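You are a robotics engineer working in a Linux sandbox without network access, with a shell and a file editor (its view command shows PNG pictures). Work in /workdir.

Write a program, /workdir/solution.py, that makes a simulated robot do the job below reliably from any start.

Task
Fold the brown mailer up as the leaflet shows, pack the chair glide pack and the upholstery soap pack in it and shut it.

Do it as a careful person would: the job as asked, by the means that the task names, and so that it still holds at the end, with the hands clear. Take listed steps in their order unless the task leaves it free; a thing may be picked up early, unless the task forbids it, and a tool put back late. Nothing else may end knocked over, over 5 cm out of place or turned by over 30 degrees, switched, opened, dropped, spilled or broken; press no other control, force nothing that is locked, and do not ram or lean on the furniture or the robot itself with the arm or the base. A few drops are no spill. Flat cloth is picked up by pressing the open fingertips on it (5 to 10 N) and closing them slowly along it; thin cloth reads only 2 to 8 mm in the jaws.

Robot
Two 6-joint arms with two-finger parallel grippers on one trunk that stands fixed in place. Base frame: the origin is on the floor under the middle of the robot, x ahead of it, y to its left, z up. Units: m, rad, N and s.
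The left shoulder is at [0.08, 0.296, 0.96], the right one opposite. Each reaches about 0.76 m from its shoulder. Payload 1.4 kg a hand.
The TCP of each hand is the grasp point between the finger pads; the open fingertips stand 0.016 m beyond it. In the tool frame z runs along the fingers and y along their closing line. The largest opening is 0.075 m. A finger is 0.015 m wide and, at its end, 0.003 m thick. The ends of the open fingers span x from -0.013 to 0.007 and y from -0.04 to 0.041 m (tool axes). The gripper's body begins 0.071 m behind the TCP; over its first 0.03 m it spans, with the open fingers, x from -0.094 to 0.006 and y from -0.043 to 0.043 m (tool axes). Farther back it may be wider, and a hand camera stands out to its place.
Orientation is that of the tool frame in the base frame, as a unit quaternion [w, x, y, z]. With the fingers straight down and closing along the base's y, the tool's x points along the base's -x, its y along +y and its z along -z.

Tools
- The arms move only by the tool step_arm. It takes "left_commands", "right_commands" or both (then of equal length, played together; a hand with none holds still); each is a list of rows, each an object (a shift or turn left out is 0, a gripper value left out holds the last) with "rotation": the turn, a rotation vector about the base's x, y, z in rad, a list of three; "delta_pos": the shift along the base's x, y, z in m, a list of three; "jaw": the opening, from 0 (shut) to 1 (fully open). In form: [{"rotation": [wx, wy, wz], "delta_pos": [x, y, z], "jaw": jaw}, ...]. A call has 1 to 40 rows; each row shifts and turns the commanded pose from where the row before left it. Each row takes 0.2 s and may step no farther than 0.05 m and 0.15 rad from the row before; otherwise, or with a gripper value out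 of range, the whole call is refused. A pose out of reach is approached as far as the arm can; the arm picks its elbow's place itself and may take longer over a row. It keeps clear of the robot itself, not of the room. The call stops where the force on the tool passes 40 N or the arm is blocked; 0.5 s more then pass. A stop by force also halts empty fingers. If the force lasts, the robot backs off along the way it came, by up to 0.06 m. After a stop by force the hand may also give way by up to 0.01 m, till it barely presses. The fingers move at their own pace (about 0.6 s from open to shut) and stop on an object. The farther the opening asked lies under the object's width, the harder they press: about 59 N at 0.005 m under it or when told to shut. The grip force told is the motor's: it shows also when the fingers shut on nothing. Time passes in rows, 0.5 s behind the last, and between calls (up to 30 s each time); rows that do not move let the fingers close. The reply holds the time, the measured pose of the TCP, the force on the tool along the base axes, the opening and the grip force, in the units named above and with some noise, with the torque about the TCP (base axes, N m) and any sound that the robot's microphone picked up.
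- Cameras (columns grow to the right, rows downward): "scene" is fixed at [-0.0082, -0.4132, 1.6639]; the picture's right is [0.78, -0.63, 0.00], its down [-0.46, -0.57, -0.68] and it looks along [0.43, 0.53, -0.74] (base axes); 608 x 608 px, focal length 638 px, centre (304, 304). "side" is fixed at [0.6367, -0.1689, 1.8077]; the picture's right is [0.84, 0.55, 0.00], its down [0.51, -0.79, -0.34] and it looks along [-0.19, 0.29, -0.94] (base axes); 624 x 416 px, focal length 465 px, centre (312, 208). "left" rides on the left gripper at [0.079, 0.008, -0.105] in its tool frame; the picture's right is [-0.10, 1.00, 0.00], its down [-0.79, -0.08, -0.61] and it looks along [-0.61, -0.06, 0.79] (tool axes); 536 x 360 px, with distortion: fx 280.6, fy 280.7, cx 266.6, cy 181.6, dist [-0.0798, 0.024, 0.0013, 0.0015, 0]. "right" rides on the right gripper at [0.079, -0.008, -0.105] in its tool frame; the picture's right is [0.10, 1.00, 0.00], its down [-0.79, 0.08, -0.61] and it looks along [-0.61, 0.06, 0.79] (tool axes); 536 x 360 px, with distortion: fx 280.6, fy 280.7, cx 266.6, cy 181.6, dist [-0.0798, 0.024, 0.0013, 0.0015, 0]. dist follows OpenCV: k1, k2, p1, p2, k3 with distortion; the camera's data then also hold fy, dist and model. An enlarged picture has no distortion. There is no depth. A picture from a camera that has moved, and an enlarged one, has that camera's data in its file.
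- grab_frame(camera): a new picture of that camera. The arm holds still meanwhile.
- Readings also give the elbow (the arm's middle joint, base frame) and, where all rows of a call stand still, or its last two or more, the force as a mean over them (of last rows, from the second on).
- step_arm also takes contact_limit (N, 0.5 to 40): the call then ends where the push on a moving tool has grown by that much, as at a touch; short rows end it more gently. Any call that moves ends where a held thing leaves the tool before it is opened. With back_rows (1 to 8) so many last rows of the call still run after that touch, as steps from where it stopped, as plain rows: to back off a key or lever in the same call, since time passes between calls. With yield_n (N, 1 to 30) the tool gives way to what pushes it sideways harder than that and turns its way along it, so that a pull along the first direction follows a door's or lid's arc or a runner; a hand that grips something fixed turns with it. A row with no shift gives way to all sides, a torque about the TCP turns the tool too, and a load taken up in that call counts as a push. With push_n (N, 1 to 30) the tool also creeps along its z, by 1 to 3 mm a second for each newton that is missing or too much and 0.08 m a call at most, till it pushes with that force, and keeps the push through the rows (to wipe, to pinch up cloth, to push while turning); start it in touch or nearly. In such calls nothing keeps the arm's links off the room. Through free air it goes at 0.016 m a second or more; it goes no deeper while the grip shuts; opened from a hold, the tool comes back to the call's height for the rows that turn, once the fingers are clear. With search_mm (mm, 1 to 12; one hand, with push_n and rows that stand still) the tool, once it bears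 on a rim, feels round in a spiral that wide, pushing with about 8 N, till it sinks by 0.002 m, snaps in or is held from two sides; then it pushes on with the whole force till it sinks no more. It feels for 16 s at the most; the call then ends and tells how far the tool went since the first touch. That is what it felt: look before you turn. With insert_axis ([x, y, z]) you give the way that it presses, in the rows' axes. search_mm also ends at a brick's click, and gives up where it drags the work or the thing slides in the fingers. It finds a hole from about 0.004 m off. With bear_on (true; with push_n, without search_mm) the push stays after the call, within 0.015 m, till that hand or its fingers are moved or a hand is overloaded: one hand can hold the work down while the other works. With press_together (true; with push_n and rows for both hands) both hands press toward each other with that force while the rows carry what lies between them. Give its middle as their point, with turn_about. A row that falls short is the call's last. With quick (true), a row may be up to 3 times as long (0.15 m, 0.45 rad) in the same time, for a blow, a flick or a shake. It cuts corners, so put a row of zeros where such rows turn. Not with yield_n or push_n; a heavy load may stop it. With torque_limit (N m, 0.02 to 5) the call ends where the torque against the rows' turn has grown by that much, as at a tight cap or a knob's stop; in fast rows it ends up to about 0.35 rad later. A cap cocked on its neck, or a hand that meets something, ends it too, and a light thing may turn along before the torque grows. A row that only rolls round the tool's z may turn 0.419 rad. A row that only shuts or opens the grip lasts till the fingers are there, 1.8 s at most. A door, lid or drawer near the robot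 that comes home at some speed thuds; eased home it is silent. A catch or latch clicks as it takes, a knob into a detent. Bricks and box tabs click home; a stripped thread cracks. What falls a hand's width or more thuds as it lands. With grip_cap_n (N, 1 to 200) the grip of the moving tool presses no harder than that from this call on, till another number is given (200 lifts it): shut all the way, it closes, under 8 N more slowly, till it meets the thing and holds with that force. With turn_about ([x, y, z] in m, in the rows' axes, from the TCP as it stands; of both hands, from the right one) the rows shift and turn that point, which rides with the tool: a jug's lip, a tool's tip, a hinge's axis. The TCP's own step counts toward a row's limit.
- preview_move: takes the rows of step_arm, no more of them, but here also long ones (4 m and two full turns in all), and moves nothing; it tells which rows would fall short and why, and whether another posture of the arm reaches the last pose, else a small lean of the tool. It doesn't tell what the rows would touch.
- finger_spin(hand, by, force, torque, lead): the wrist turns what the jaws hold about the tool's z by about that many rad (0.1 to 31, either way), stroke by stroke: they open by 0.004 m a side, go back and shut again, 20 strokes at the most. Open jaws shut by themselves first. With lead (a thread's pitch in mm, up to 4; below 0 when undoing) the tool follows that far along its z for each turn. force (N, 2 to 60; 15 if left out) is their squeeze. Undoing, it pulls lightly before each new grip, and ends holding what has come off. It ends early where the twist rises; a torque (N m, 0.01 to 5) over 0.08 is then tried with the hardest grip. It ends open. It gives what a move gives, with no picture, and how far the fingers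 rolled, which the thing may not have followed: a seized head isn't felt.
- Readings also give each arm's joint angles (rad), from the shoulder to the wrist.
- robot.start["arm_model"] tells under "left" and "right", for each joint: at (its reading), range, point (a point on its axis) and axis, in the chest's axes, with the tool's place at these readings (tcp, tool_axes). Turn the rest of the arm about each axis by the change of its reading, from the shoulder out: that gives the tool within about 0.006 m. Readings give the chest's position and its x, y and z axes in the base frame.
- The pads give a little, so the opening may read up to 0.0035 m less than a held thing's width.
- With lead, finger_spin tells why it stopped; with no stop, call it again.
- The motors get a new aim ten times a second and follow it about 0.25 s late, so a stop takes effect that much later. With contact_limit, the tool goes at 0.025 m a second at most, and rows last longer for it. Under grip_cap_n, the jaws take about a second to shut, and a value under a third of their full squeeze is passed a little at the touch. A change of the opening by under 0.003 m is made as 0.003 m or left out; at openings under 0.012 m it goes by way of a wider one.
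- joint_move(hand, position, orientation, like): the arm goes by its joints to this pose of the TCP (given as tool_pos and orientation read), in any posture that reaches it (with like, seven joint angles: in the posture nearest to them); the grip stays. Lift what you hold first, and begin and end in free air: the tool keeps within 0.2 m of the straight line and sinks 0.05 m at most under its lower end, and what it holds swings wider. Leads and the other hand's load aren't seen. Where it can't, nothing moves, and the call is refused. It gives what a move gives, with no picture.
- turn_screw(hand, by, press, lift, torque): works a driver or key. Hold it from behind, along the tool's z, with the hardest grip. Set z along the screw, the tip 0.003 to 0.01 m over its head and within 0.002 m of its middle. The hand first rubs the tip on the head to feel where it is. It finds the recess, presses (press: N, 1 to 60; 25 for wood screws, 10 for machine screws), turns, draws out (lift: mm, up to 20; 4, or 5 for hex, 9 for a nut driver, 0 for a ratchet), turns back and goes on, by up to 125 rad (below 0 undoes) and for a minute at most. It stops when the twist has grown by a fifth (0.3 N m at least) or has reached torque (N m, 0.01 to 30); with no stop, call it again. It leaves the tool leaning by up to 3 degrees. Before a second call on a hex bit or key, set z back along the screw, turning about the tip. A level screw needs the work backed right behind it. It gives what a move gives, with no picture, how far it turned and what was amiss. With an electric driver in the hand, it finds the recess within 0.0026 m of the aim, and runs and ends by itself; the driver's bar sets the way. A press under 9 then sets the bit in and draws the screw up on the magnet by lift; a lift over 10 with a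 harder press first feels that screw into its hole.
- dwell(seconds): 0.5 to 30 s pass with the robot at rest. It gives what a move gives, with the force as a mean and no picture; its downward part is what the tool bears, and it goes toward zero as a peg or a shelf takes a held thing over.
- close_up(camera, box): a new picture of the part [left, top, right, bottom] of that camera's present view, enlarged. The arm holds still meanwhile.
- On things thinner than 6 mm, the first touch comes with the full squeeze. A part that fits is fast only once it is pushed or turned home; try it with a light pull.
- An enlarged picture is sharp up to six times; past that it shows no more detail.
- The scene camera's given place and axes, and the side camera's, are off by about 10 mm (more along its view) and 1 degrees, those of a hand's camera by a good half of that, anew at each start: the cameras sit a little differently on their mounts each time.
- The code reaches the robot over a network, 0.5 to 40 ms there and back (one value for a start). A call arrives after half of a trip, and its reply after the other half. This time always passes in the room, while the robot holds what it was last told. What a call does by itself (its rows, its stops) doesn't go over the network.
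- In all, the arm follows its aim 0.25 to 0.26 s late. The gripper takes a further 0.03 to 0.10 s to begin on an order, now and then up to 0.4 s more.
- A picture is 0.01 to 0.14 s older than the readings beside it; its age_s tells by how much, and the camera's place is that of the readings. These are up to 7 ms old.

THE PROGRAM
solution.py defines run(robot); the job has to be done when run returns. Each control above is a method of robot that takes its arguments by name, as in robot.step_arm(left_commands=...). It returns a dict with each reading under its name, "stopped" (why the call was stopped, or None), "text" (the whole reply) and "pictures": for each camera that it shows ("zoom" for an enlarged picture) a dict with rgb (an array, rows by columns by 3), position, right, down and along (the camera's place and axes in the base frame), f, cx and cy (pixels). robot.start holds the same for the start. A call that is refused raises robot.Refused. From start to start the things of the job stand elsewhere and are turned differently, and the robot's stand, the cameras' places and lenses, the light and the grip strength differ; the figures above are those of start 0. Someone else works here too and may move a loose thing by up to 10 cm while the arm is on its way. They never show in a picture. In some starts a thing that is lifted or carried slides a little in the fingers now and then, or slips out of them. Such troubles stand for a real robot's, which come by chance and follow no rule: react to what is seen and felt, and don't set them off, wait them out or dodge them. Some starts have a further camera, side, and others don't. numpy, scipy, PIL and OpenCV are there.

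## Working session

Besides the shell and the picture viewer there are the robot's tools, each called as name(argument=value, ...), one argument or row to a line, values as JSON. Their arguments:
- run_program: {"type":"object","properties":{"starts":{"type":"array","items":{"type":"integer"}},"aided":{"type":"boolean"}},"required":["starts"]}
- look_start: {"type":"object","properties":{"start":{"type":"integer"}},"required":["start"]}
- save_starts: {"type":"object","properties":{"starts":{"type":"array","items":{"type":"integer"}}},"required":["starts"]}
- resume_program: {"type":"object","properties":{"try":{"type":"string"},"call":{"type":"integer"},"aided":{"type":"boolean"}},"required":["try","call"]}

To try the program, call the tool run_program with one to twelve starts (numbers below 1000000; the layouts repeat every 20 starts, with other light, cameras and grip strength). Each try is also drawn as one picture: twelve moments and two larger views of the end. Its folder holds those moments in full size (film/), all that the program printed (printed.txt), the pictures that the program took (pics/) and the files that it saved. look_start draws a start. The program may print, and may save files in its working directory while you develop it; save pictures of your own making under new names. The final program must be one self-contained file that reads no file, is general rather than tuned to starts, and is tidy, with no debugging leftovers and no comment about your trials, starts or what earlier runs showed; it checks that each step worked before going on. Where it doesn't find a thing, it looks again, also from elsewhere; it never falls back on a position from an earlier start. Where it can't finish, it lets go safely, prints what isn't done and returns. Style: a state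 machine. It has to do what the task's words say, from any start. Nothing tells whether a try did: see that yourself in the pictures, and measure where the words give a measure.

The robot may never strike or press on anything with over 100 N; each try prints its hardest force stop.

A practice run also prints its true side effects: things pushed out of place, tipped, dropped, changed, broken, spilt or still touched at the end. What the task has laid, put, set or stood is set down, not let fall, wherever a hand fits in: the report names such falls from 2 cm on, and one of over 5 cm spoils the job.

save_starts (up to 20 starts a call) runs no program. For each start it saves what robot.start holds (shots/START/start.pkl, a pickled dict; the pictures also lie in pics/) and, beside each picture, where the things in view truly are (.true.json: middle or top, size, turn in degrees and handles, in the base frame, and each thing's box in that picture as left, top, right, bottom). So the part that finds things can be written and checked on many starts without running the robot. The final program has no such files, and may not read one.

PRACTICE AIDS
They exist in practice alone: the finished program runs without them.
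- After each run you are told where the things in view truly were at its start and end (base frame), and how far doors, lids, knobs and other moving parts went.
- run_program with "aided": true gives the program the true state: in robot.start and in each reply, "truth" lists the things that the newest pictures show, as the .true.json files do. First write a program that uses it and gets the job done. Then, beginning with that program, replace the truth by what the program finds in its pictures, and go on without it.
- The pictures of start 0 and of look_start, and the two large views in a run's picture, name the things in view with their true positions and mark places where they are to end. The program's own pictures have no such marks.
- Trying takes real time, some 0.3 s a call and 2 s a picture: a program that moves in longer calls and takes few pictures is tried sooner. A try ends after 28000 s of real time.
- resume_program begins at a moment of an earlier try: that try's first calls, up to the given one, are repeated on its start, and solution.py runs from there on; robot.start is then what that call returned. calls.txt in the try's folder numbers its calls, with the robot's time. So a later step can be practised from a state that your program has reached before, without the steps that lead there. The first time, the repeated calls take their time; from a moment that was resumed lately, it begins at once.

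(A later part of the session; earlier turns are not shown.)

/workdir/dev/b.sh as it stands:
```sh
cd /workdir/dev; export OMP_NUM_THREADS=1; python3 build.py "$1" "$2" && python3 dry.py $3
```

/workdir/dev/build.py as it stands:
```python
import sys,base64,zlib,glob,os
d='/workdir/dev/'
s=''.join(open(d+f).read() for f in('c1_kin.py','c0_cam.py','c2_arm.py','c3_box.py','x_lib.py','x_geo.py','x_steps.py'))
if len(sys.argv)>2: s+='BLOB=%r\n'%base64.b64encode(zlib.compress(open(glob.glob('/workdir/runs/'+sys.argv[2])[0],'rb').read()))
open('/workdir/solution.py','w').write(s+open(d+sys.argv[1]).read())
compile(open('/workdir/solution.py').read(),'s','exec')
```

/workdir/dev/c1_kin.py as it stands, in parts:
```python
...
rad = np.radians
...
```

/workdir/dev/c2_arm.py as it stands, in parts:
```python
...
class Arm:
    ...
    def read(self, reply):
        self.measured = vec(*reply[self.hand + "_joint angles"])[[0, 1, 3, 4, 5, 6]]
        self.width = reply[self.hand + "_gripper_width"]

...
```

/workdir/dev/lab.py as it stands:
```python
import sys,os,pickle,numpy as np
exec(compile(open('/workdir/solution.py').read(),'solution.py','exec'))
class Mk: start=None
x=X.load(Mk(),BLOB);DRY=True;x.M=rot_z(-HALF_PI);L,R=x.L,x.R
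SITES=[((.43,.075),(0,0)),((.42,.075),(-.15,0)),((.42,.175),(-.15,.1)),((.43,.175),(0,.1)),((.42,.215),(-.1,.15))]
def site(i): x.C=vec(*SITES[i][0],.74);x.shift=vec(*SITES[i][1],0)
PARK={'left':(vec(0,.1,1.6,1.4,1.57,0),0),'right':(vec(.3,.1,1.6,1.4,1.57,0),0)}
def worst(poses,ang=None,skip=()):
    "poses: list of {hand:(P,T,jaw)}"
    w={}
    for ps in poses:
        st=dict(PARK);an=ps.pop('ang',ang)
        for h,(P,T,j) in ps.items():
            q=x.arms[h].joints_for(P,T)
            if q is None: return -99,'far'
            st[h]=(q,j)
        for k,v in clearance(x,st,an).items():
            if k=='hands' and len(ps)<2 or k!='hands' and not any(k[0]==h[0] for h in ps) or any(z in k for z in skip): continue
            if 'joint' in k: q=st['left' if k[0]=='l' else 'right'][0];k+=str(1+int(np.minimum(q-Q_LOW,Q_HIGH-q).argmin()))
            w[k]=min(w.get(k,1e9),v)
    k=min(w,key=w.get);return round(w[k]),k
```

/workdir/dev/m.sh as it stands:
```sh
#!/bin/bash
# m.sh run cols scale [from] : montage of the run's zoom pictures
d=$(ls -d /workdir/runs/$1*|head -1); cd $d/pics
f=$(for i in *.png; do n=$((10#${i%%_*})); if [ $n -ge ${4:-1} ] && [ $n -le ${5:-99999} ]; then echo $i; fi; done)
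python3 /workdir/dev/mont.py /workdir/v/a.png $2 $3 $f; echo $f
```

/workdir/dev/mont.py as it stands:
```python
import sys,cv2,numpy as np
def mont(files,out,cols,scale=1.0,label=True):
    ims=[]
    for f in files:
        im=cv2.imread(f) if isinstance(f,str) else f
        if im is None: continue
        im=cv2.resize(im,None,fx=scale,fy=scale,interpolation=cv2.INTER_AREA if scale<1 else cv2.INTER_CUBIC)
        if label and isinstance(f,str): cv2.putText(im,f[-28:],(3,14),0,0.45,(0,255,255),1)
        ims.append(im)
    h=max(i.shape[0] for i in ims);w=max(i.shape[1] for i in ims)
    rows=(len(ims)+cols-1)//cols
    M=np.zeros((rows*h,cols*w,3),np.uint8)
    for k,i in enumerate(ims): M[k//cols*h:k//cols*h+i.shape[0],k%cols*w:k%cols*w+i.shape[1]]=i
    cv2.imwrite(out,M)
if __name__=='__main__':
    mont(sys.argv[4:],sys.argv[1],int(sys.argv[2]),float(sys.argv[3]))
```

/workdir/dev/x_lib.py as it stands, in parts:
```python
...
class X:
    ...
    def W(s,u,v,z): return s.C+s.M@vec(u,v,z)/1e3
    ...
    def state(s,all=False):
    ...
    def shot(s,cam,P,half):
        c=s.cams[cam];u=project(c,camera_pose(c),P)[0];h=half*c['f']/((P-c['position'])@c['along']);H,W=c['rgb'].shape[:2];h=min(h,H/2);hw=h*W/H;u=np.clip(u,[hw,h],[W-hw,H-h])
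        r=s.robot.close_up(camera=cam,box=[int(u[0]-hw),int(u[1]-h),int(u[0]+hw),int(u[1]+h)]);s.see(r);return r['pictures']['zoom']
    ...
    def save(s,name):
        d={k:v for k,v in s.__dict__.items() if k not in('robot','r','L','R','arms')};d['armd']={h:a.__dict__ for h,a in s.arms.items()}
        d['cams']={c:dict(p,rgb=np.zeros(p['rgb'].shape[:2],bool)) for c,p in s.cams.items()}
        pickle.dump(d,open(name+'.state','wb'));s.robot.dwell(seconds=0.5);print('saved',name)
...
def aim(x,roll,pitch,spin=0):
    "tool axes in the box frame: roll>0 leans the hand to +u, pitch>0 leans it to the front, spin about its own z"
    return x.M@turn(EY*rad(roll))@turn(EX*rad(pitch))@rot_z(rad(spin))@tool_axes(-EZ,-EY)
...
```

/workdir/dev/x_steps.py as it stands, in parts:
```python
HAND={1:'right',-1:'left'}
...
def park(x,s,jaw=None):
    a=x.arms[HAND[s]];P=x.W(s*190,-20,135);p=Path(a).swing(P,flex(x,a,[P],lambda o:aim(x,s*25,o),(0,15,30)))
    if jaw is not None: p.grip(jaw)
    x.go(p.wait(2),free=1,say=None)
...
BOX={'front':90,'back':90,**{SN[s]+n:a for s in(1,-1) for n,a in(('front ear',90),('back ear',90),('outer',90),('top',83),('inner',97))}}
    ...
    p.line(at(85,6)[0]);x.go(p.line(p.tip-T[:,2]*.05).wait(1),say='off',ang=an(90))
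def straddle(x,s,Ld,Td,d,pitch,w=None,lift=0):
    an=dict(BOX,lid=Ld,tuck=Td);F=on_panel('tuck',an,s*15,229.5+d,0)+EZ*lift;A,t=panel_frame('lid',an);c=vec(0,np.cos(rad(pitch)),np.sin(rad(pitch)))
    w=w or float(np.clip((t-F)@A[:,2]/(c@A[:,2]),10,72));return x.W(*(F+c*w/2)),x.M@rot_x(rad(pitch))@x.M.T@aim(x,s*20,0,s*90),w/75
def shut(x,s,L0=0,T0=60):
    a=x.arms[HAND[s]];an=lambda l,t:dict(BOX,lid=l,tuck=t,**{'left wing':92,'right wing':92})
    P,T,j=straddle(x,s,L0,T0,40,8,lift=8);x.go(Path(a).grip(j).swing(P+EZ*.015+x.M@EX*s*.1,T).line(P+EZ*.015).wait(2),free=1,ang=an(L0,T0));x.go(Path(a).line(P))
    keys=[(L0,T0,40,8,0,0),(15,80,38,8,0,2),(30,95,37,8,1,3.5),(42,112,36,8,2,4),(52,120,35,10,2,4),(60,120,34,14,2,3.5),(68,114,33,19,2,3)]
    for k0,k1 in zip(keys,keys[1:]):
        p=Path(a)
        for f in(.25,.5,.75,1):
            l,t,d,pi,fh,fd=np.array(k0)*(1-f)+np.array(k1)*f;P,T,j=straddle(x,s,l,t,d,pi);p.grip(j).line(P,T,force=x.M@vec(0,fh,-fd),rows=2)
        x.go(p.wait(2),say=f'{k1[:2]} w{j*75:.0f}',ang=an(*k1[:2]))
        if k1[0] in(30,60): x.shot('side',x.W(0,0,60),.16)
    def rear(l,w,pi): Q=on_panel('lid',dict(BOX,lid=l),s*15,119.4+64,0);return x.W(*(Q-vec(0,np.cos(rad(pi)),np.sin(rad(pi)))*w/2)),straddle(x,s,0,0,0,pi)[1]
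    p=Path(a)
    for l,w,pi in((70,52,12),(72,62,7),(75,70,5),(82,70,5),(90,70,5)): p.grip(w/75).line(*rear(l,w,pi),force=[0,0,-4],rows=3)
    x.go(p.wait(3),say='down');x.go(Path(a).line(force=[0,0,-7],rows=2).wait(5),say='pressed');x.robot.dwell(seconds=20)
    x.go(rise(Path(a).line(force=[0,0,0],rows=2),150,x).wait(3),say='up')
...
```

resume_program(
  try="056_start9",
  call=291,
  aided=true,
)

```text
start 9: the program ran to its end; ended at 995 s after 51 calls; force stops 0; side effects: none; picture: runs/058_start9/film.png
truly, at the start (base frame, m): brown mailer middle [0.471, 0.198, 0.742], turned -90.0 degrees; chair glide pack middle [0.703, -0.254, 0.749], turned -159.0 degrees; brown mailer inside top [0.475, 0.198, 0.743], turned -90.0 degrees; upholstery soap pack middle [0.686, -0.116, 0.749], turned -6.0 degrees; green cloth middle [0.403, 0.527, 0.763], its own corners [[0.314, 0.554, 0.742], [0.399, 0.488, 0.741], [0.333, 0.481, 0.747], [0.495, 0.652, 0.745]], 22% lying open; brown mailer left front ear middle [0.385, 0.313, 0.742], turned to -0.0 degrees (shut 90.0, open 0.0); brown mailer left inner wall middle [0.472, 0.392, 0.741], turned to 0.0 degrees (shut 90.0, open 0.0); white tray middle [0.435, -0.235, 0.752], turned -90.0 degrees; brown mailer left wall top middle [0.471, 0.357, 0.742], turned to 0.0 degrees (shut 90.0, open 0.0); teal lint roller middle [0.55, 0.455, 0.832], turned -90.0 degrees; brown mailer left outer wall middle [0.471, 0.323, 0.742], turned to -0.0 degrees (shut 90.0, open 0.0); sticky roll middle [0.55, 0.555, 0.79], turned -90.0 degrees; brown mailer front wall middle [0.383, 0.198, 0.742], turned to 0.0 degrees (shut 90.0, open 0.0); brown mailer left back ear middle [0.558, 0.312, 0.742],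 turned to 0.0 degrees (shut 90.0, open 0.0); clear cover middle [0.635, 0.525, 0.8], turned -90.0 degrees
truly, at the end (base frame, m): brown mailer middle [0.441, 0.056, 0.741], turned -88.0 degrees; chair glide pack middle [0.703, -0.254, 0.749], turned -159.0 degrees; brown mailer inside top [0.445, 0.056, 0.743], turned -88.0 degrees; upholstery soap pack middle [0.686, -0.116, 0.749], turned -6.0 degrees; brown mailer right lid wing middle [0.477, -0.026, 0.86], turned to 87.7 degrees (shut 90.0, open 0.0); brown mailer right wall top middle [0.444, -0.034, 0.805], turned to 87.3 degrees (shut 90.0, open 0.0); brown mailer left lid wing middle [0.472, 0.141, 0.86], turned to 86.4 degrees (shut 90.0, open 0.0); brown mailer left wall top middle [0.439, 0.146, 0.805], turned to 85.0 degrees (shut 90.0, open 0.0); brown mailer right outer wall middle [0.444, -0.037, 0.773], turned to 89.6 degrees (shut 90.0, open 0.0); brown mailer right inner wall middle [0.444, -0.03, 0.774], turned to 92.0 degrees (shut 90.0, open 0.0); brown mailer left outer wall middle [0.438, 0.15, 0.773], turned to 89.6 degrees (shut 90.0, open 0.0); brown mailer right back ear middle [0.475, -0.033, 0.772], turned to 89.5 degrees (shut 90.0, open 0.0); brown mailer left inner wall middle [0.439, 0.143, 0.774], turned to 94.4 degrees (shut 90.0, open 0.0); white tray middle [0.435, -0.235, 0.752], turned -90.0 degrees; brown mailer tuck flap middle [0.475, 0.057, 0.929], turned to 58.1 degrees (shut 90.0, open 0.0); brown mailer lid middle [0.498, 0.058, 0.859], turned to -0.9 degrees (shut 90.0, open 0.0)
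truly, parts that move: brown mailer left front ear turns from 90 (shut) to 0 (open) degrees: -0 at the start, -0 to -0 on the way, -0 at the end; brown mailer left inner wall turns from 90 (shut) to 0 (open) degrees: 0 at the start, 0 to 97.1 on the way, 94.4 at the end; brown mailer left wall top turns from 90 (shut) to 0 (open) degrees: 0 at the start, 0 to 85 on the way, 85 at the end; brown mailer left outer wall turns from 90 (shut) to 0 (open) degrees: -0 at the start, -0 to 90.4 on the way, 89.6 at the end; brown mailer front wall turns from 90 (shut) to 0 (open) degrees: 0 at the start, 0 to 91 on the way, 90.5 at the end; brown mailer left back ear turns from 90 (shut) to 0 (open) degrees: 0 at the start, 0 to 89.9 on the way, 89.5 at the end; brown mailer left lid wing turns from 90 (shut) to 0 (open) degrees: 7.6 at the start, 7.6 to 148.3 on the way, 86.4 at the end; brown mailer right lid wing turns from 90 (shut) to 0 (open) degrees: -0.5 at the start, -0.5 to 147.9 on the way, 87.7 at the end
held l (-88,-19,39) d(2,-2,-4) f(-1,-2,-6) box[4.  0.1 4. ] y0 t1 lt=84
pinch r (47,57,205) d(-1,1,1) f(1,-0,0) box[3.  0.1 4. ] y0 t1 L=0
tuck r (46,69,175) d(-2,-5,6) f(-4,6,-1) box[2.  1.1 3. ] y0 t1 B=85 L=-13 T=99 li=96
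off r (111,4,205) d(-0,-1,1) f(-1,1,-0) box[-1.1  2.   3. ] y0 t1 B=90 L=2 T=58
box[-1.1  2.   3. ] y0 t1 F=91 B=90 L=2 T=58 lbe=90 lo=90 ro=90 lt=85 rt=84 li=96 lw=8
saved tuck
at r (118,85,126) d(-0,-3,-1) f(1,-0,0) box[0. 0. 3.] y0 t1
wing45 r (115,35,126) d(-1,-0,-1) f(-1,-2,1) box[ 1.1 -2.   4. ] y-1 t2 B=91 rw=29
wing100 r (78,19,132) d(-3,1,5) f(-2,1,0) box[ 1.1 -2.   4. ] y-1 t2 L=0 rw=101
wing160 r (51,44,130) d(3,5,3) f(-0,1,0) box[ 1. -1.  4.] y0 t1 B=88 L=-6 rw=148
off r (127,-9,156) d(-3,0,3) f(1,-0,0) box[0. 0. 3.] y0 t1 L=-1 rw=88
let go l (-88,-57,100) d(3,7,3) f(-1,-3,2) B=89
B=89 T=58 lbe=90 rbe=90 lo=90 ro=90 lt=85 rt=84 li=95 ri=95 lw=8 rw=88
held r (87,-20,41) d(-3,-3,-2) f(1,0,-9) box[-5.   0.8  5. ] y0 t2 rt=87 ri=94
at l (-118,88,127) d(0,0,0) f(-0,0,1) box[-4.   0.9  5. ] y0 t2
wing45 l (-114,35,126) d(1,-1,-1) f(1,-1,0) box[-5.  -0.2  5. ] y1 t2 B=91 lw=35
wing100 l (-78,18,125) d(3,-0,-2) f(1,0,0) box[-4.  -0.1  6. ] y1 t3 L=0 lw=102
wing160 l (-51,44,131) d(-3,5,4) f(1,2,-0) box[-4.   0.9  5. ] y1 t2 B=88 L=-5 lw=148
off l (-129,-7,153) d(1,3,0) f(-1,-1,0) box[-3.1  2.9  5. ] y0 t2 lw=87
let go r (87,-59,98) d(-4,3,2) f(1,-0,0) box[-2.1  2.9  1. ] y0 t0 B=89 L=-1 ri=92
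box[-2.1  2.9  1. ] y0 t0 B=89 T=58 lbe=90 rbe=90 lo=90 ro=90 lt=85 rt=87 li=94 ri=92 lw=86 rw=88
saved wings
(15, 80) w39 l (-16,11,174) d(-2,2,2) f(0,-0,-3) B=91 L=11 T=86
(30, 95) w42 l (-16,11,168) d(-1,20,26) f(3,1,-12) L=10 T=94
(42, 112) w43 l (-14,48,164) d(1,61,47) f(4,-2,-11) box[-0.1  2.  13. ] y0 t12 T=116
(52, 120) w44 l (-19,-2,107) d(-4,14,6) f(2,-0,-5) box[-0.  1.  8.] y0 t7 L=-0 T=71
(60, 120) w46 l (-22,-15,83) d(-7,3,-8) f(0,-0,1) T=68
(68, 114) w49 l (-21,-20,74) d(-6,3,-6) f(-0,-1,1) 
down l (-23,-53,54) d(-8,-10,-9) f(0,0,-0) 
pressed l (-26,-60,46) d(-11,-18,-17) f(-0,0,0) 
up l (-45,-50,151) d(2,0,1) f(0,0,-1) box[12.8  5.5  1. ] y4 t0 T=58
box[12.8  5.5  1. ] y4 t0 B=91 T=58 lbe=90 rbe=90 lo=90 ro=90 lt=85 rt=87 li=94 ri=92 lw=86 rw=88
saved shut
```

```bash
cd /workdir; dev/m.sh 058 3 0.8 | tr ' ' '\n' | tail -8; grep dwell runs/058*/calls.txt | tail -8
```

```text
368_zoom.png
380_zoom.png
394_zoom.png
401_zoom.png
405_zoom.png
413_zoom.png
291 802.9 s dwell
297 841.3 s dwell
300 846.8 s dwell
306 877.2 s dwell
319 924.7 s dwell
325 938.0 s dwell
338 987.5 s dwell
342 995.5 s dwell
```

View /workdir/v/a.png

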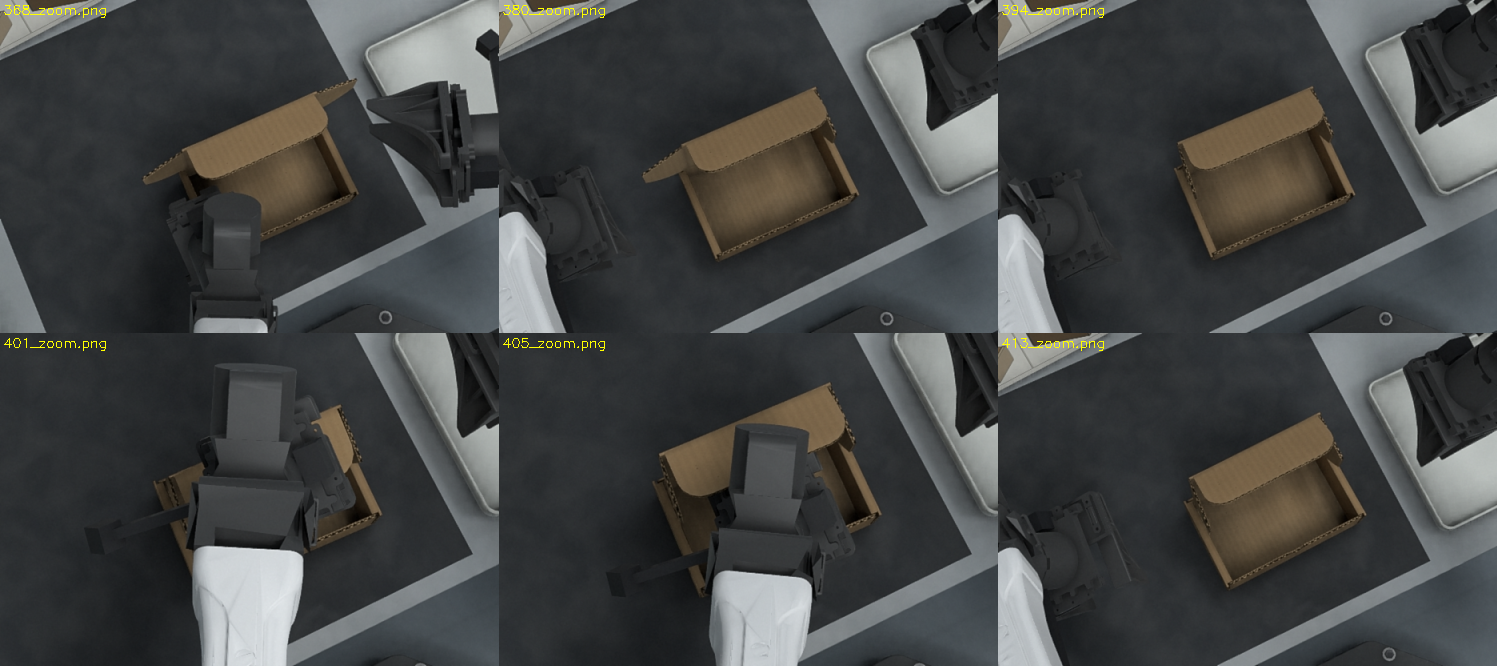

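```bash
cd /workdir/dev; python3 - <<'E'
s=open('x_steps.py').read()
s=s.replace("def straddle(x,s,Ld,Td,d,pitch,w=None,lift=0):","def straddle(x,s,Ld,Td,d,pitch,gap=0,lift=0):").replace("w=w or float(np.clip((t-F)@A[:,2]/(c@A[:,2]),10,72))","w=float(np.clip((t-F)@A[:,2]/(c@A[:,2])+gap,10,72))")
s=s.replace("straddle(x,s,L0,T0,40,8,lift=8)","straddle(x,s,L0,T0,40,6,20,lift=8)")
s=s.replace("keys=[(L0,T0,40,8,0,0),(15,80,38,8,0,2),(30,95,37,8,1,3.5),(42,112,36,8,2,4),(52,120,35,10,2,4),(60,120,34,14,2,3.5),(68,114,33,19,2,3)]","keys=[(L0,T0,40,6,20,0,0),(15,78,39,6,20,0,1.5),(30,93,38,6,13,.5,3),(42,110,37,7,1,1,4),(52,120,36,10,-1,1.5,4),(60,120,35,14,-1,1.5,3.5),(68,114,34,19,-1,1.5,3)]")
s=s.replace("l,t,d,pi,fh,fd=","l,t,d,pi,g,fh,fd=").replace("P,T,j=straddle(x,s,l,t,d,pi)","P,T,j=straddle(x,s,l,t,d,pi,g)").replace("        if k1[0] in(30,60): x.shot('side',x.W(0,0,60),.16)\n","")
s=s.replace("    def rear(l,w,pi)","    x.ang=None\n    def rear(l,w,pi)")
open('x_steps.py','w').write(s)
E
cat > e32.py <<'E'
@guarded
def run(x,L,R):
    sh=lambda:(x.shot('side',x.W(0,20,80),.16),print(x.state(1)))
    shut(x,-1);park(x,-1);sh();x.save('shut')
E
./b.sh e32.py '058*/wings.state'
```

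```text
dry ok 57 s
(52, 120) w44: lf:tuck=14
(60, 120) w46: lf:lid=10 lf:tuck=9
(68, 114) w50: lf:lid=9 lf:tuck=8
```

resume_program(
  try="058_start9",
  call=325,
  aided=true,
)

```text
start 9: the program ran to its end; ended at 956 s after 7 calls; force stops 0; side effects: mailer lid is still touched; mailer flap is still touched; picture: runs/059_start9/film.png
truly, at the start (base frame, m): brown mailer middle [0.471, 0.198, 0.742], turned -90.0 degrees; chair glide pack middle [0.703, -0.254, 0.749], turned -159.0 degrees; brown mailer inside top [0.475, 0.198, 0.743], turned -90.0 degrees; upholstery soap pack middle [0.686, -0.116, 0.749], turned -6.0 degrees; green cloth middle [0.403, 0.527, 0.763], its own corners [[0.314, 0.554, 0.742], [0.399, 0.488, 0.741], [0.333, 0.481, 0.747], [0.495, 0.652, 0.745]], 22% lying open; brown mailer left front ear middle [0.385, 0.313, 0.742], turned to -0.0 degrees (shut 90.0, open 0.0); brown mailer left inner wall middle [0.472, 0.392, 0.741], turned to 0.0 degrees (shut 90.0, open 0.0); white tray middle [0.435, -0.235, 0.752], turned -90.0 degrees; brown mailer left wall top middle [0.471, 0.357, 0.742], turned to 0.0 degrees (shut 90.0, open 0.0); teal lint roller middle [0.55, 0.455, 0.832], turned -90.0 degrees; brown mailer left outer wall middle [0.471, 0.323, 0.742], turned to -0.0 degrees (shut 90.0, open 0.0); sticky roll middle [0.55, 0.555, 0.79], turned -90.0 degrees; brown mailer front wall middle [0.383, 0.198, 0.742], turned to 0.0 degrees (shut 90.0, open 0.0); brown mailer left back ear middle [0.558, 0.312, 0.742], turned to 0.0 degrees (shut 90.0, open 0.0); clear cover middle [0.635, 0.525, 0.8], turned -90.0 degrees
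truly, at the end (base frame, m): brown mailer middle [0.456, 0.069, 0.741], turned -93.0 degrees; chair glide pack middle [0.703, -0.254, 0.749], turned -159.0 degrees; brown mailer inside top [0.46, 0.069, 0.743], turned -93.0 degrees; upholstery soap pack middle [0.686, -0.116, 0.749], turned -6.0 degrees; brown mailer tuck flap middle [0.396, 0.072, 0.823], turned to 81.6 degrees (shut 90.0, open 0.0); brown mailer lid middle [0.46, 0.069, 0.826], turned to 65.7 degrees (shut 90.0, open 0.0); brown mailer left lid wing middle [0.455, 0.152, 0.805], turned to 88.4 degrees (shut 90.0, open 0.0); brown mailer front wall middle [0.4, 0.072, 0.773], turned to 90.5 degrees (shut 90.0, open 0.0); brown mailer left wall top middle [0.46, 0.159, 0.805], turned to 85.0 degrees (shut 90.0, open 0.0); brown mailer left inner wall middle [0.46, 0.156, 0.774], turned to 94.5 degrees (shut 90.0, open 0.0); brown mailer left outer wall middle [0.461, 0.163, 0.773], turned to 89.6 degrees (shut 90.0, open 0.0); brown mailer right lid wing middle [0.447, -0.013, 0.805], turned to 88.5 degrees (shut 90.0, open 0.0); brown mailer back wall middle [0.512, 0.066, 0.773], turned to 91.2 degrees (shut 90.0, open 0.0); brown mailer right wall top middle [0.451, -0.021, 0.805], turned to 87.3 degrees (shut 90.0, open 0.0); brown mailer right inner wall middle [0.451, -0.017, 0.774], turned to 92.0 degrees (shut 90.0, open 0.0); brown mailer right outer wall middle [0.451, -0.024, 0.773], turned to 89.6 degrees (shut 90.0, open 0.0)
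truly, parts that move: brown mailer left front ear turns from 90 (shut) to 0 (open) degrees: -0 at the start, -0 to -0 on the way, -0 at the end; brown mailer left inner wall turns from 90 (shut) to 0 (open) degrees: 0 at the start, 0 to 97.1 on the way, 94.5 at the end; brown mailer left wall top turns from 90 (shut) to 0 (open) degrees: 0 at the start, 0 to 85 on the way, 85 at the end; brown mailer left outer wall turns from 90 (shut) to 0 (open) degrees: -0 at the start, -0 to 90.4 on the way, 89.6 at the end; brown mailer front wall turns from 90 (shut) to 0 (open) degrees: 0 at the start, 0 to 91 on the way, 90.5 at the end; brown mailer left back ear turns from 90 (shut) to 0 (open) degrees: 0 at the start, 0 to 89.9 on the way, 89.5 at the end; brown mailer left lid wing turns from 90 (shut) to 0 (open) degrees: 7.6 at the start, 7.6 to 148.3 on the way, 88.4 at the end; brown mailer right lid wing turns from 90 (shut) to 0 (open) degrees: -0.5 at the start, -0.5 to 147.9 on the way, 88.5 at the end
(15, 78) w60 l (-17,19,174) d(-2,1,0) f(0,-0,-2) B=91 L=11 T=85
(30, 93) w56 l (-19,-9,139) d(-4,-5,-4) f(0,1,-2) L=31 T=95
(42, 110) w46 l (-19,-18,118) d(-4,-5,1) f(1,2,-5) L=44 T=102 lw=88
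UNFINISHED a motion was stopped: stopped in row 10 (left hand): the held thing left the tool; the commanded pose is now the measured one F=90 B=91 L=44 T=102 lbe=90 lo=90 lt=85 rt=87 li=94 ri=92 lw=88 rw=88
```

```bash
cd /workdir/dev; sed -i 's/def straddle(x,s,Ld,Td,d,pitch,gap=0,lift=0):/def straddle(x,s,Ld,Td,d,pitch,gap=0,lift=0,U=15,ro=20):/; s/F=on_panel(.tuck.,an,s\*15,/F=on_panel("tuck",an,s*U,/; s/@aim(x,s\*20,0,s\*90),w\/75/@aim(x,s*ro,0,s*90),w\/75/' x_steps.py; ./b.sh e32.py '058*/wings.state' >/dev/null; cat > t.py <<'E'
exec(open('lab.py').read())
import itertools
for s in(1,-1):
  res=[]
  for U,ro,pro,sp,off in itertools.product((-30,0,30),(20,35),(20,35,50),(90,45),(0,25)):
    w=[]
    for i in(1,2):
      site(i);ps=[]
      for l,t,d,pi,g in((35,100,38,6,10),(55,120,36,10,3),(68,114,34,19,0)):
        an=dict(BOX,lid=l,tuck=t,**{'left wing':88,'right wing':88});P,T,j=straddle(x,s,l,t,d,pi,g,U=U,ro=ro)
        Tp=aim(x,-s*pro,0,-s*sp);Q=x.W(s*(U-off+64*np.tan(rad(pro))),58+(20 if sp==90 else 14),1)
        ps.append({HAND[s]:(P,T,j),HAND[-s]:(Q,Tp,0),'ang':an})
      w.append(worst(ps,skip=('f:',)))
    res.append((min(w),U,ro,pro,sp,off))
  res.sort(reverse=True)
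  for r in res[:8]: print(s,r)
E
OMP_NUM_THREADS=1 python3 t.py
```

```text
1 ((0, 'lb:lid'), 30, 35, 50, 45, 25)
1 ((0, 'lb:lid'), 30, 35, 35, 45, 25)
1 ((0, 'lb:lid'), 30, 35, 20, 45, 25)
1 ((0, 'lb:lid'), 0, 35, 50, 45, 25)
1 ((0, 'lb:lid'), 0, 35, 35, 45, 25)
1 ((0, 'lb:lid'), -30, 35, 50, 45, 25)
1 ((0, 'lb:lid'), -30, 35, 35, 45, 25)
1 ((0, 'hands'), 0, 35, 20, 45, 25)
-1 ((-6, 'r:table'), -30, 35, 50, 90, 25)
-1 ((-15, 'hands'), -30, 20, 50, 90, 25)
-1 ((-99, 'far'), 30, 35, 50, 90, 25)
-1 ((-99, 'far'), 30, 35, 50, 90, 0)
-1 ((-99, 'far'), 30, 35, 50, 45, 25)
-1 ((-99, 'far'), 30, 35, 50, 45, 0)
-1 ((-99, 'far'), 30, 35, 35, 90, 25)
-1 ((-99, 'far'), 30, 35, 35, 90, 0)
```

```bash
cd /workdir/dev; wc -l *.py *.sh; cat b.sh m.sh; cat c2_arm.py c3_box.py
```

```text
   18 an.py
   52 base.py
    6 build.py
   20 c0_cam.py
  121 c1_kin.py
  191 c2_arm.py
   53 c3_box.py
   25 dry.py
   11 e1.py
   19 e10.py
   19 e11.py
   33 e12.py
    8 e13.py
    4 e14.py
   22 e15.py
   16 e16.py
   16 e17.py
   27 e18.py
   38 e19.py
   18 e2.py
    6 e20.py
   12 e21.py
    4 e22.py
    9 e23.py
    7 e24.py
   11 e25.py
    5 e26.py
    4 e27.py
   11 e28.py
    7 e29.py
   19 e3.py
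    3 e30.py
    7 e31.py
    4 e32.py
   28 e4.py
   21 e5.py
   15 e6.py
   15 e7.py
   18 e8.py
   21 e9.py
   19 fitcol.py
   20 k0.py
   10 k1.py
   21 lab.py
   26 lay.py
   16 mont.py
   11 plot.py
   12 rect.py
   17 stats.py
   16 t.py
   29 t2.py
   14 t3.py
   58 vis0.py
   45 x_geo.py
  193 x_lib.py
  232 x_steps.py
    1 b.sh
    5 m.sh
 1689 total
cd /workdir/dev; export OMP_NUM_THREADS=1; python3 build.py "$1" "$2" && python3 dry.py $3
#!/bin/bash
# m.sh run cols scale [from] : montage of the run's zoom pictures
d=$(ls -d /workdir/runs/$1*|head -1); cd $d/pics
f=$(for i in *.png; do n=$((10#${i%%_*})); if [ $n -ge ${4:-1} ] && [ $n -le ${5:-99999} ]; then echo $i; fi; done)
python3 /workdir/dev/mont.py /workdir/v/a.png $2 $3 $f; echo $f
# ------------------------------------------------------------------- arms

ROW_TIME = 0.2
STIFFNESS = vec(80, 80, 80, 10, 10, 10)
TIP = vec(-0.002, 0, 0.016)

# What sets the true hand apart from its reading, and how large each part may be.
ERROR_SPREAD = np.concatenate([
    [0.012] * 3, [0.015] * 3,                    # shift and turn of the arm's foot
    [0.012, 0.015, 0.015, 0.04, 0.04, 0.015],    # joint offsets
    [0, 0.001, 0.002, 0.01, 0.01, 0],            # sag per N m
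    [0.001] * 6,                                 # backlash
    [0.006] * 6,                                 # scale of the joint readings
    [0.005] * 3, [0.01] * 3]) + 1e-6             # shift and turn of the hand camera
ERROR_MEAN = np.zeros(36)
ERROR_MEAN[18:24] = -0.0015

# How far each joint stays behind its aim: friction, friction per N m, droop per N m, and offset.
LAG_MEAN = np.array([[5.8, 1.5, 0, 0.5], [7, 1.55, 0.5, -7], [9, 1.1, -1, 1],
                     [10, 7, -4, 2.5], [10.7, 15, -7.5, 1.8], [10.6, 10, 0, 0]]) / 1000
LAG_SPREAD = np.array([[1, 0, 0, 1], [1.5, 0.2, 0.4, 3], [1.5, 0.2, 0.5, 3],
                       [1.5, 3, 2, 2], [1.5, 3, 2, 1], [1, 0, 0, 2]]) / 1000
LAG_SCATTER = vec(2.5, 3.6, 5, 4.5, 2.5, 3.2) / 1000


class Unfinished(Exception):
    """A step that cannot be done or did not work."""


class Arm:
    """One arm: its calibration, its friction and the pose that it was last told."""

    def __init__(self, hand, reply):
        self.hand = hand
        self.errors = ERROR_MEAN.copy()
        self.lag = LAG_MEAN.copy()
        self.lag_doubt = np.array([np.diag(row ** 2) for row in LAG_SPREAD])
        self.read(reply)
        self.q = self.measured.copy()
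        self.way = np.zeros(6)
        self.trim = np.zeros(6)
        self.force = np.zeros(3)
        self.jaw = min(1.0, self.width / 0.075)
        self.told = vec(*reply[hand + "_tool_pos"]), from_quaternion(reply[hand + "_orientation"])
        picture = reply["pictures"][hand]
        axes, place = camera_pose(picture)
        self.mount = self.told[1].T @ axes, self.told[1].T @ (place - self.told[0])

    def read(self, reply):
        self.measured = vec(*reply[self.hand + "_joint angles"])[[0, 1, 3, 4, 5, 6]]
        self.width = reply[self.hand + "_gripper_width"]

    def pose_at(self, q, way=0.0, errors=None, gravity=None):
        """The true pose of the tool at these joint readings."""
        e = self.errors if errors is None else errors
        gravity = gravity_torques(self.hand, q) if gravity is None else gravity
        true_q = q + e[6:12] + e[12:18] * gravity + e[18:24] * way + e[24:30] * (q - Q_MIDDLE)
        p, tool = chain(self.hand, true_q)[2:]
        root, lean = arm_root(self.hand), turn(e[3:6])
        return root + e[:3] + lean @ (p - root), lean @ tool

    def camera_at(self, q, way=0.0, errors=None, gravity=None):
        e = self.errors if errors is None else errors
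        p, tool = self.pose_at(q, way, e, gravity)
        return tool @ turn(e[33:36]) @ self.mount[0], p + tool @ (self.mount[1] + e[30:33])

    def tip(self, planned=False):
        """Where the middle between the fingertips is, and the tool's axes."""
        p, tool = self.pose_at(self.q) if planned else self.pose_at(self.measured, self.way)
        return p + tool @ TIP, tool

    def joints_for(self, tip, tool):
        """The joint readings that put the fingertips there, or None."""
        p = tip - tool @ TIP
        aim_p, aim_tool = p, tool
        q = inverse(self.hand, p, tool)
        if q is None:
            aim_p = p + 0.03 * unit(arm_root(self.hand) - p)
        for _ in range(4):
            q = inverse(self.hand, aim_p, aim_tool)
            if q is None:
                return None
            got_p, got_tool = self.pose_at(q)
            aim_p, aim_tool = aim_p + p - got_p, tool @ got_tool.T @ aim_tool
        return q

    def lag_terms(self, torque=0.0):
        gravity = gravity_torques(self.hand, self.q)
        return np.column_stack([self.way, self.way * np.abs(torque - gravity), gravity, np.ones(6)])

    def learn_lag(self, before):
        """Learn from a motion through free air that began at these joint angles."""
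        for j, terms in enumerate(self.lag_terms()):
            if abs(self.way[j]) == 1 and abs(self.q[j] - before[j]) > 0.015:
                miss = self.aim[j] - self.measured[j] - terms @ self.lag[j]
                spread = self.lag_doubt[j] @ terms
                variance = terms @ spread + LAG_SCATTER[j] ** 2
                if miss * miss < 12 * variance:
                    self.lag[j] += spread * miss / variance
                    self.lag_doubt[j] -= np.outer(spread, spread) / variance

    def row_to(self, q, jaw, force):
        """The rows that take the joints on to q and push with that force."""
        self.way = np.clip(self.way + (q - self.q) / 0.0015, -1, 1)
        self.q, self.jaw, self.force = q, jaw, force
        points, axes, p, tool = chain(self.hand, q)
        torque = np.cross(axes, p + tool @ TIP - points) @ force
        aim = q + (self.lag_terms(torque) * self.lag).sum(1) + self.trim + torque / STIFFNESS
        aim = np.clip(aim, Q_LOW + 0.012, Q_HIGH - 0.012)
        self.aim = aim
        p, tool = chain(self.hand, aim)[2:]
        step = np.r_[p - self.told[0], turn_of(tool @ self.told[1].T)]
        self.told = p, tool
        return step


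class Path:
    """A motion of one arm, laid out as joint angles for every row."""

    def __init__(self, arm):
        self.arm = arm
        self.rows = []
        self.q, self.jaw, self.force = arm.q, arm.jaw, arm.force
        self.tip, self.tool = arm.tip(planned=True)

    def add(self, q, force=None):
        self.q = q
        self.force = self.force if force is None else force
        self.rows.append((q, self.jaw, self.force))

    def line(self, tip=None, tool=None, speed=0.06, force=None, rows=None):
        tip = self.tip if tip is None else tip
        tool = self.tool if tool is None else tool
        start_force = self.force
        force = start_force if force is None else np.asarray(force, float)
        rotation = turn_of(tool @ self.tool.T)
        length = max(np.linalg.norm(tip - self.tip), 0.15 * np.linalg.norm(rotation))
        count = rows or max(1, int(np.ceil(length / (speed * ROW_TIME))))
        for f in np.arange(1, count + 1) / count:
            q = self.arm.joints_for(self.tip + f * (tip - self.tip), turn(f * rotation) @ self.tool)
            if joint_margin(q) < -0.02:
                raise Unfinished(f"a place is out of the {self.arm.hand} hand's reach: {tip} {q}")
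            self.add(q, start_force + f * (force - start_force))
        self.tip, self.tool = tip, tool
        return self

    def swing(self, tip, tool, speed=0.6):
        """Go to a pose by the joints."""
        q = self.arm.joints_for(tip, tool)
        if joint_margin(q) < -0.02:
            raise Unfinished(f"a place is out of the {self.arm.hand} hand's reach: {tip} {q}")
        start = self.q
        count = int(np.abs((q - start) * [1.5, 1.5, 1.3, 1, 1, 0.7]).max() / (speed * ROW_TIME)) + 2
        for f in np.arange(1, count + 1) / count:
            self.add(start + (q - start) * (0.6 * f + 0.4 * f * f * (3 - 2 * f)))
        self.tip, self.tool = tip, tool
        return self

    def grip(self, jaw, rows=0):
        self.jaw = jaw
        return self.wait(rows)

    def wait(self, rows):
        for _ in range(rows):
            self.add(self.q)
        return self


def play(robot, arms, *paths, **options):
    """Run the paths of one or both arms together."""
    count = max(len(path.rows) for path in paths)
    commands = {path.arm.hand + "_commands": [] for path in paths}
    for path in paths:
        path.wait(count - len(path.rows))
    for k in range(count):
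        steps = [path.arm.row_to(*path.rows[k]) for path in paths]
        parts = 1 + int(max(max(np.linalg.norm(s[:3]) / 0.049, np.linalg.norm(s[3:]) / 0.148) for s in steps))
        for path, step in zip(paths, steps):
            row = {"delta_pos": (step[:3] / parts).tolist(), "rotation": (step[3:] / parts).tolist(),
                   "jaw": float(path.arm.jaw)}
            commands[path.arm.hand + "_commands"] += [row] * parts
    total = len(next(iter(commands.values())))
    for first in range(0, total, 40):
        reply = robot.step_arm(**{name: rows[first:first + 40] for name, rows in commands.items()}, **options)
        for arm in arms:
            arm.read(reply)
        if reply["stopped"]:
            raise Unfinished("a motion was stopped: " + reply["stopped"])
    return reply


# ----------------------------------------------------------------- mailer
# The blank is laid out in millimetres: u to the right, v toward the lid.

THICK = 3.0
EAR = [(90.3, 59.5), (137.7, 59.5), (141.9, 63.5), (141.9, 101.2), (116.9, 115.2), (90.3, 117)]
WING = [(82.5 + 53.2 * t, 122 + 46.6 * t * t) for t in np.linspace(0, 1, 7)] + [(135.7, 204), (82.5, 222.8)]
TUCK = [(77.2, 229.5)] + [(57.2 + 20 * np.cos(a), 266 + 20 * np.sin(a)) for a in np.linspace(0, HALF_PI, 5)]
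FRONT = [(0, -108), (5.5, -109.5), (9.5, -113.5), (11, -119), (90.3, -119), (90.3, -56.5)]


def mirrored(half):
    return half + [(-u, v) for u, v in half[::-1] if u]


def make_panels():
    """For each panel: its parent, a point on its crease, the way away from the crease, its outline."""
    panels = {
        "base": (None, (0, 0), (0, 1), mirrored([(93.3, -56.5), (93.3, 56.5)])),
        "front": ("base", (0, -56.5), (0, -1), mirrored(FRONT)),
        "back": ("base", (0, 56.5), (0, 1), mirrored([(90.3, 56.5), (90.3, 119.4)])),
        "lid": ("back", (0, 119.4), (0, 1), mirrored([(82.5, 119.4), (82.5, 229.5)])),
        "tuck": ("lid", (0, 229.5), (0, 1), mirrored(TUCK))}
    for side, s in (("right", 1), ("left", -1)):
        for name, parent, crease, outline in (
                ("front ear", "front", 90.3, [(u, -v) for u, v in EAR[::-1]]),
                ("back ear", "back", 90.3, EAR),
                ("wing", "lid", 82.5, WING),
                ("outer", "base", 93.3, [(93.3, -57.8), (156.3, -57.8), (156.3, 57.8), (93.3, 57.8)]),
                ("top", side + " outer", 156.3, [(156.3, -53.9), (163.2, -53.6), (163.2, 53.6), (156.3, 53.9)]),
                ("inner", side + " top", 163.2, [(163.2, -53.6), (223, -50.6), (223, 50.6), (163.2, 53.6)])):
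            panels[f"{side} {name}"] = parent, (s * crease, 0), (s, 0), [(s * u, v) for u, v in outline[::s]]
    return {name: (parent, vec(*point, THICK / 2), vec(*away, 0), np.array(outline))
            for name, (parent, point, away, outline) in panels.items()}


PANELS = make_panels()


def panel_frame(name, angles):
    """The turn and shift that take the flat blank's points to where this panel stands."""
    parent, point, away, _ = PANELS[name]
    if parent is None:
        return np.eye(3), np.zeros(3)
    axes, shift = panel_frame(parent, angles)
    fold = turn(np.cross(away, EZ) * rad(angles.get(name, 0.0)))
    return axes @ fold, shift + axes @ (point - fold @ point)


def on_panel(name, angles, u, v, z=THICK / 2):
    axes, shift = panel_frame(name, angles)
    return axes @ vec(u, v, z) + shift
```

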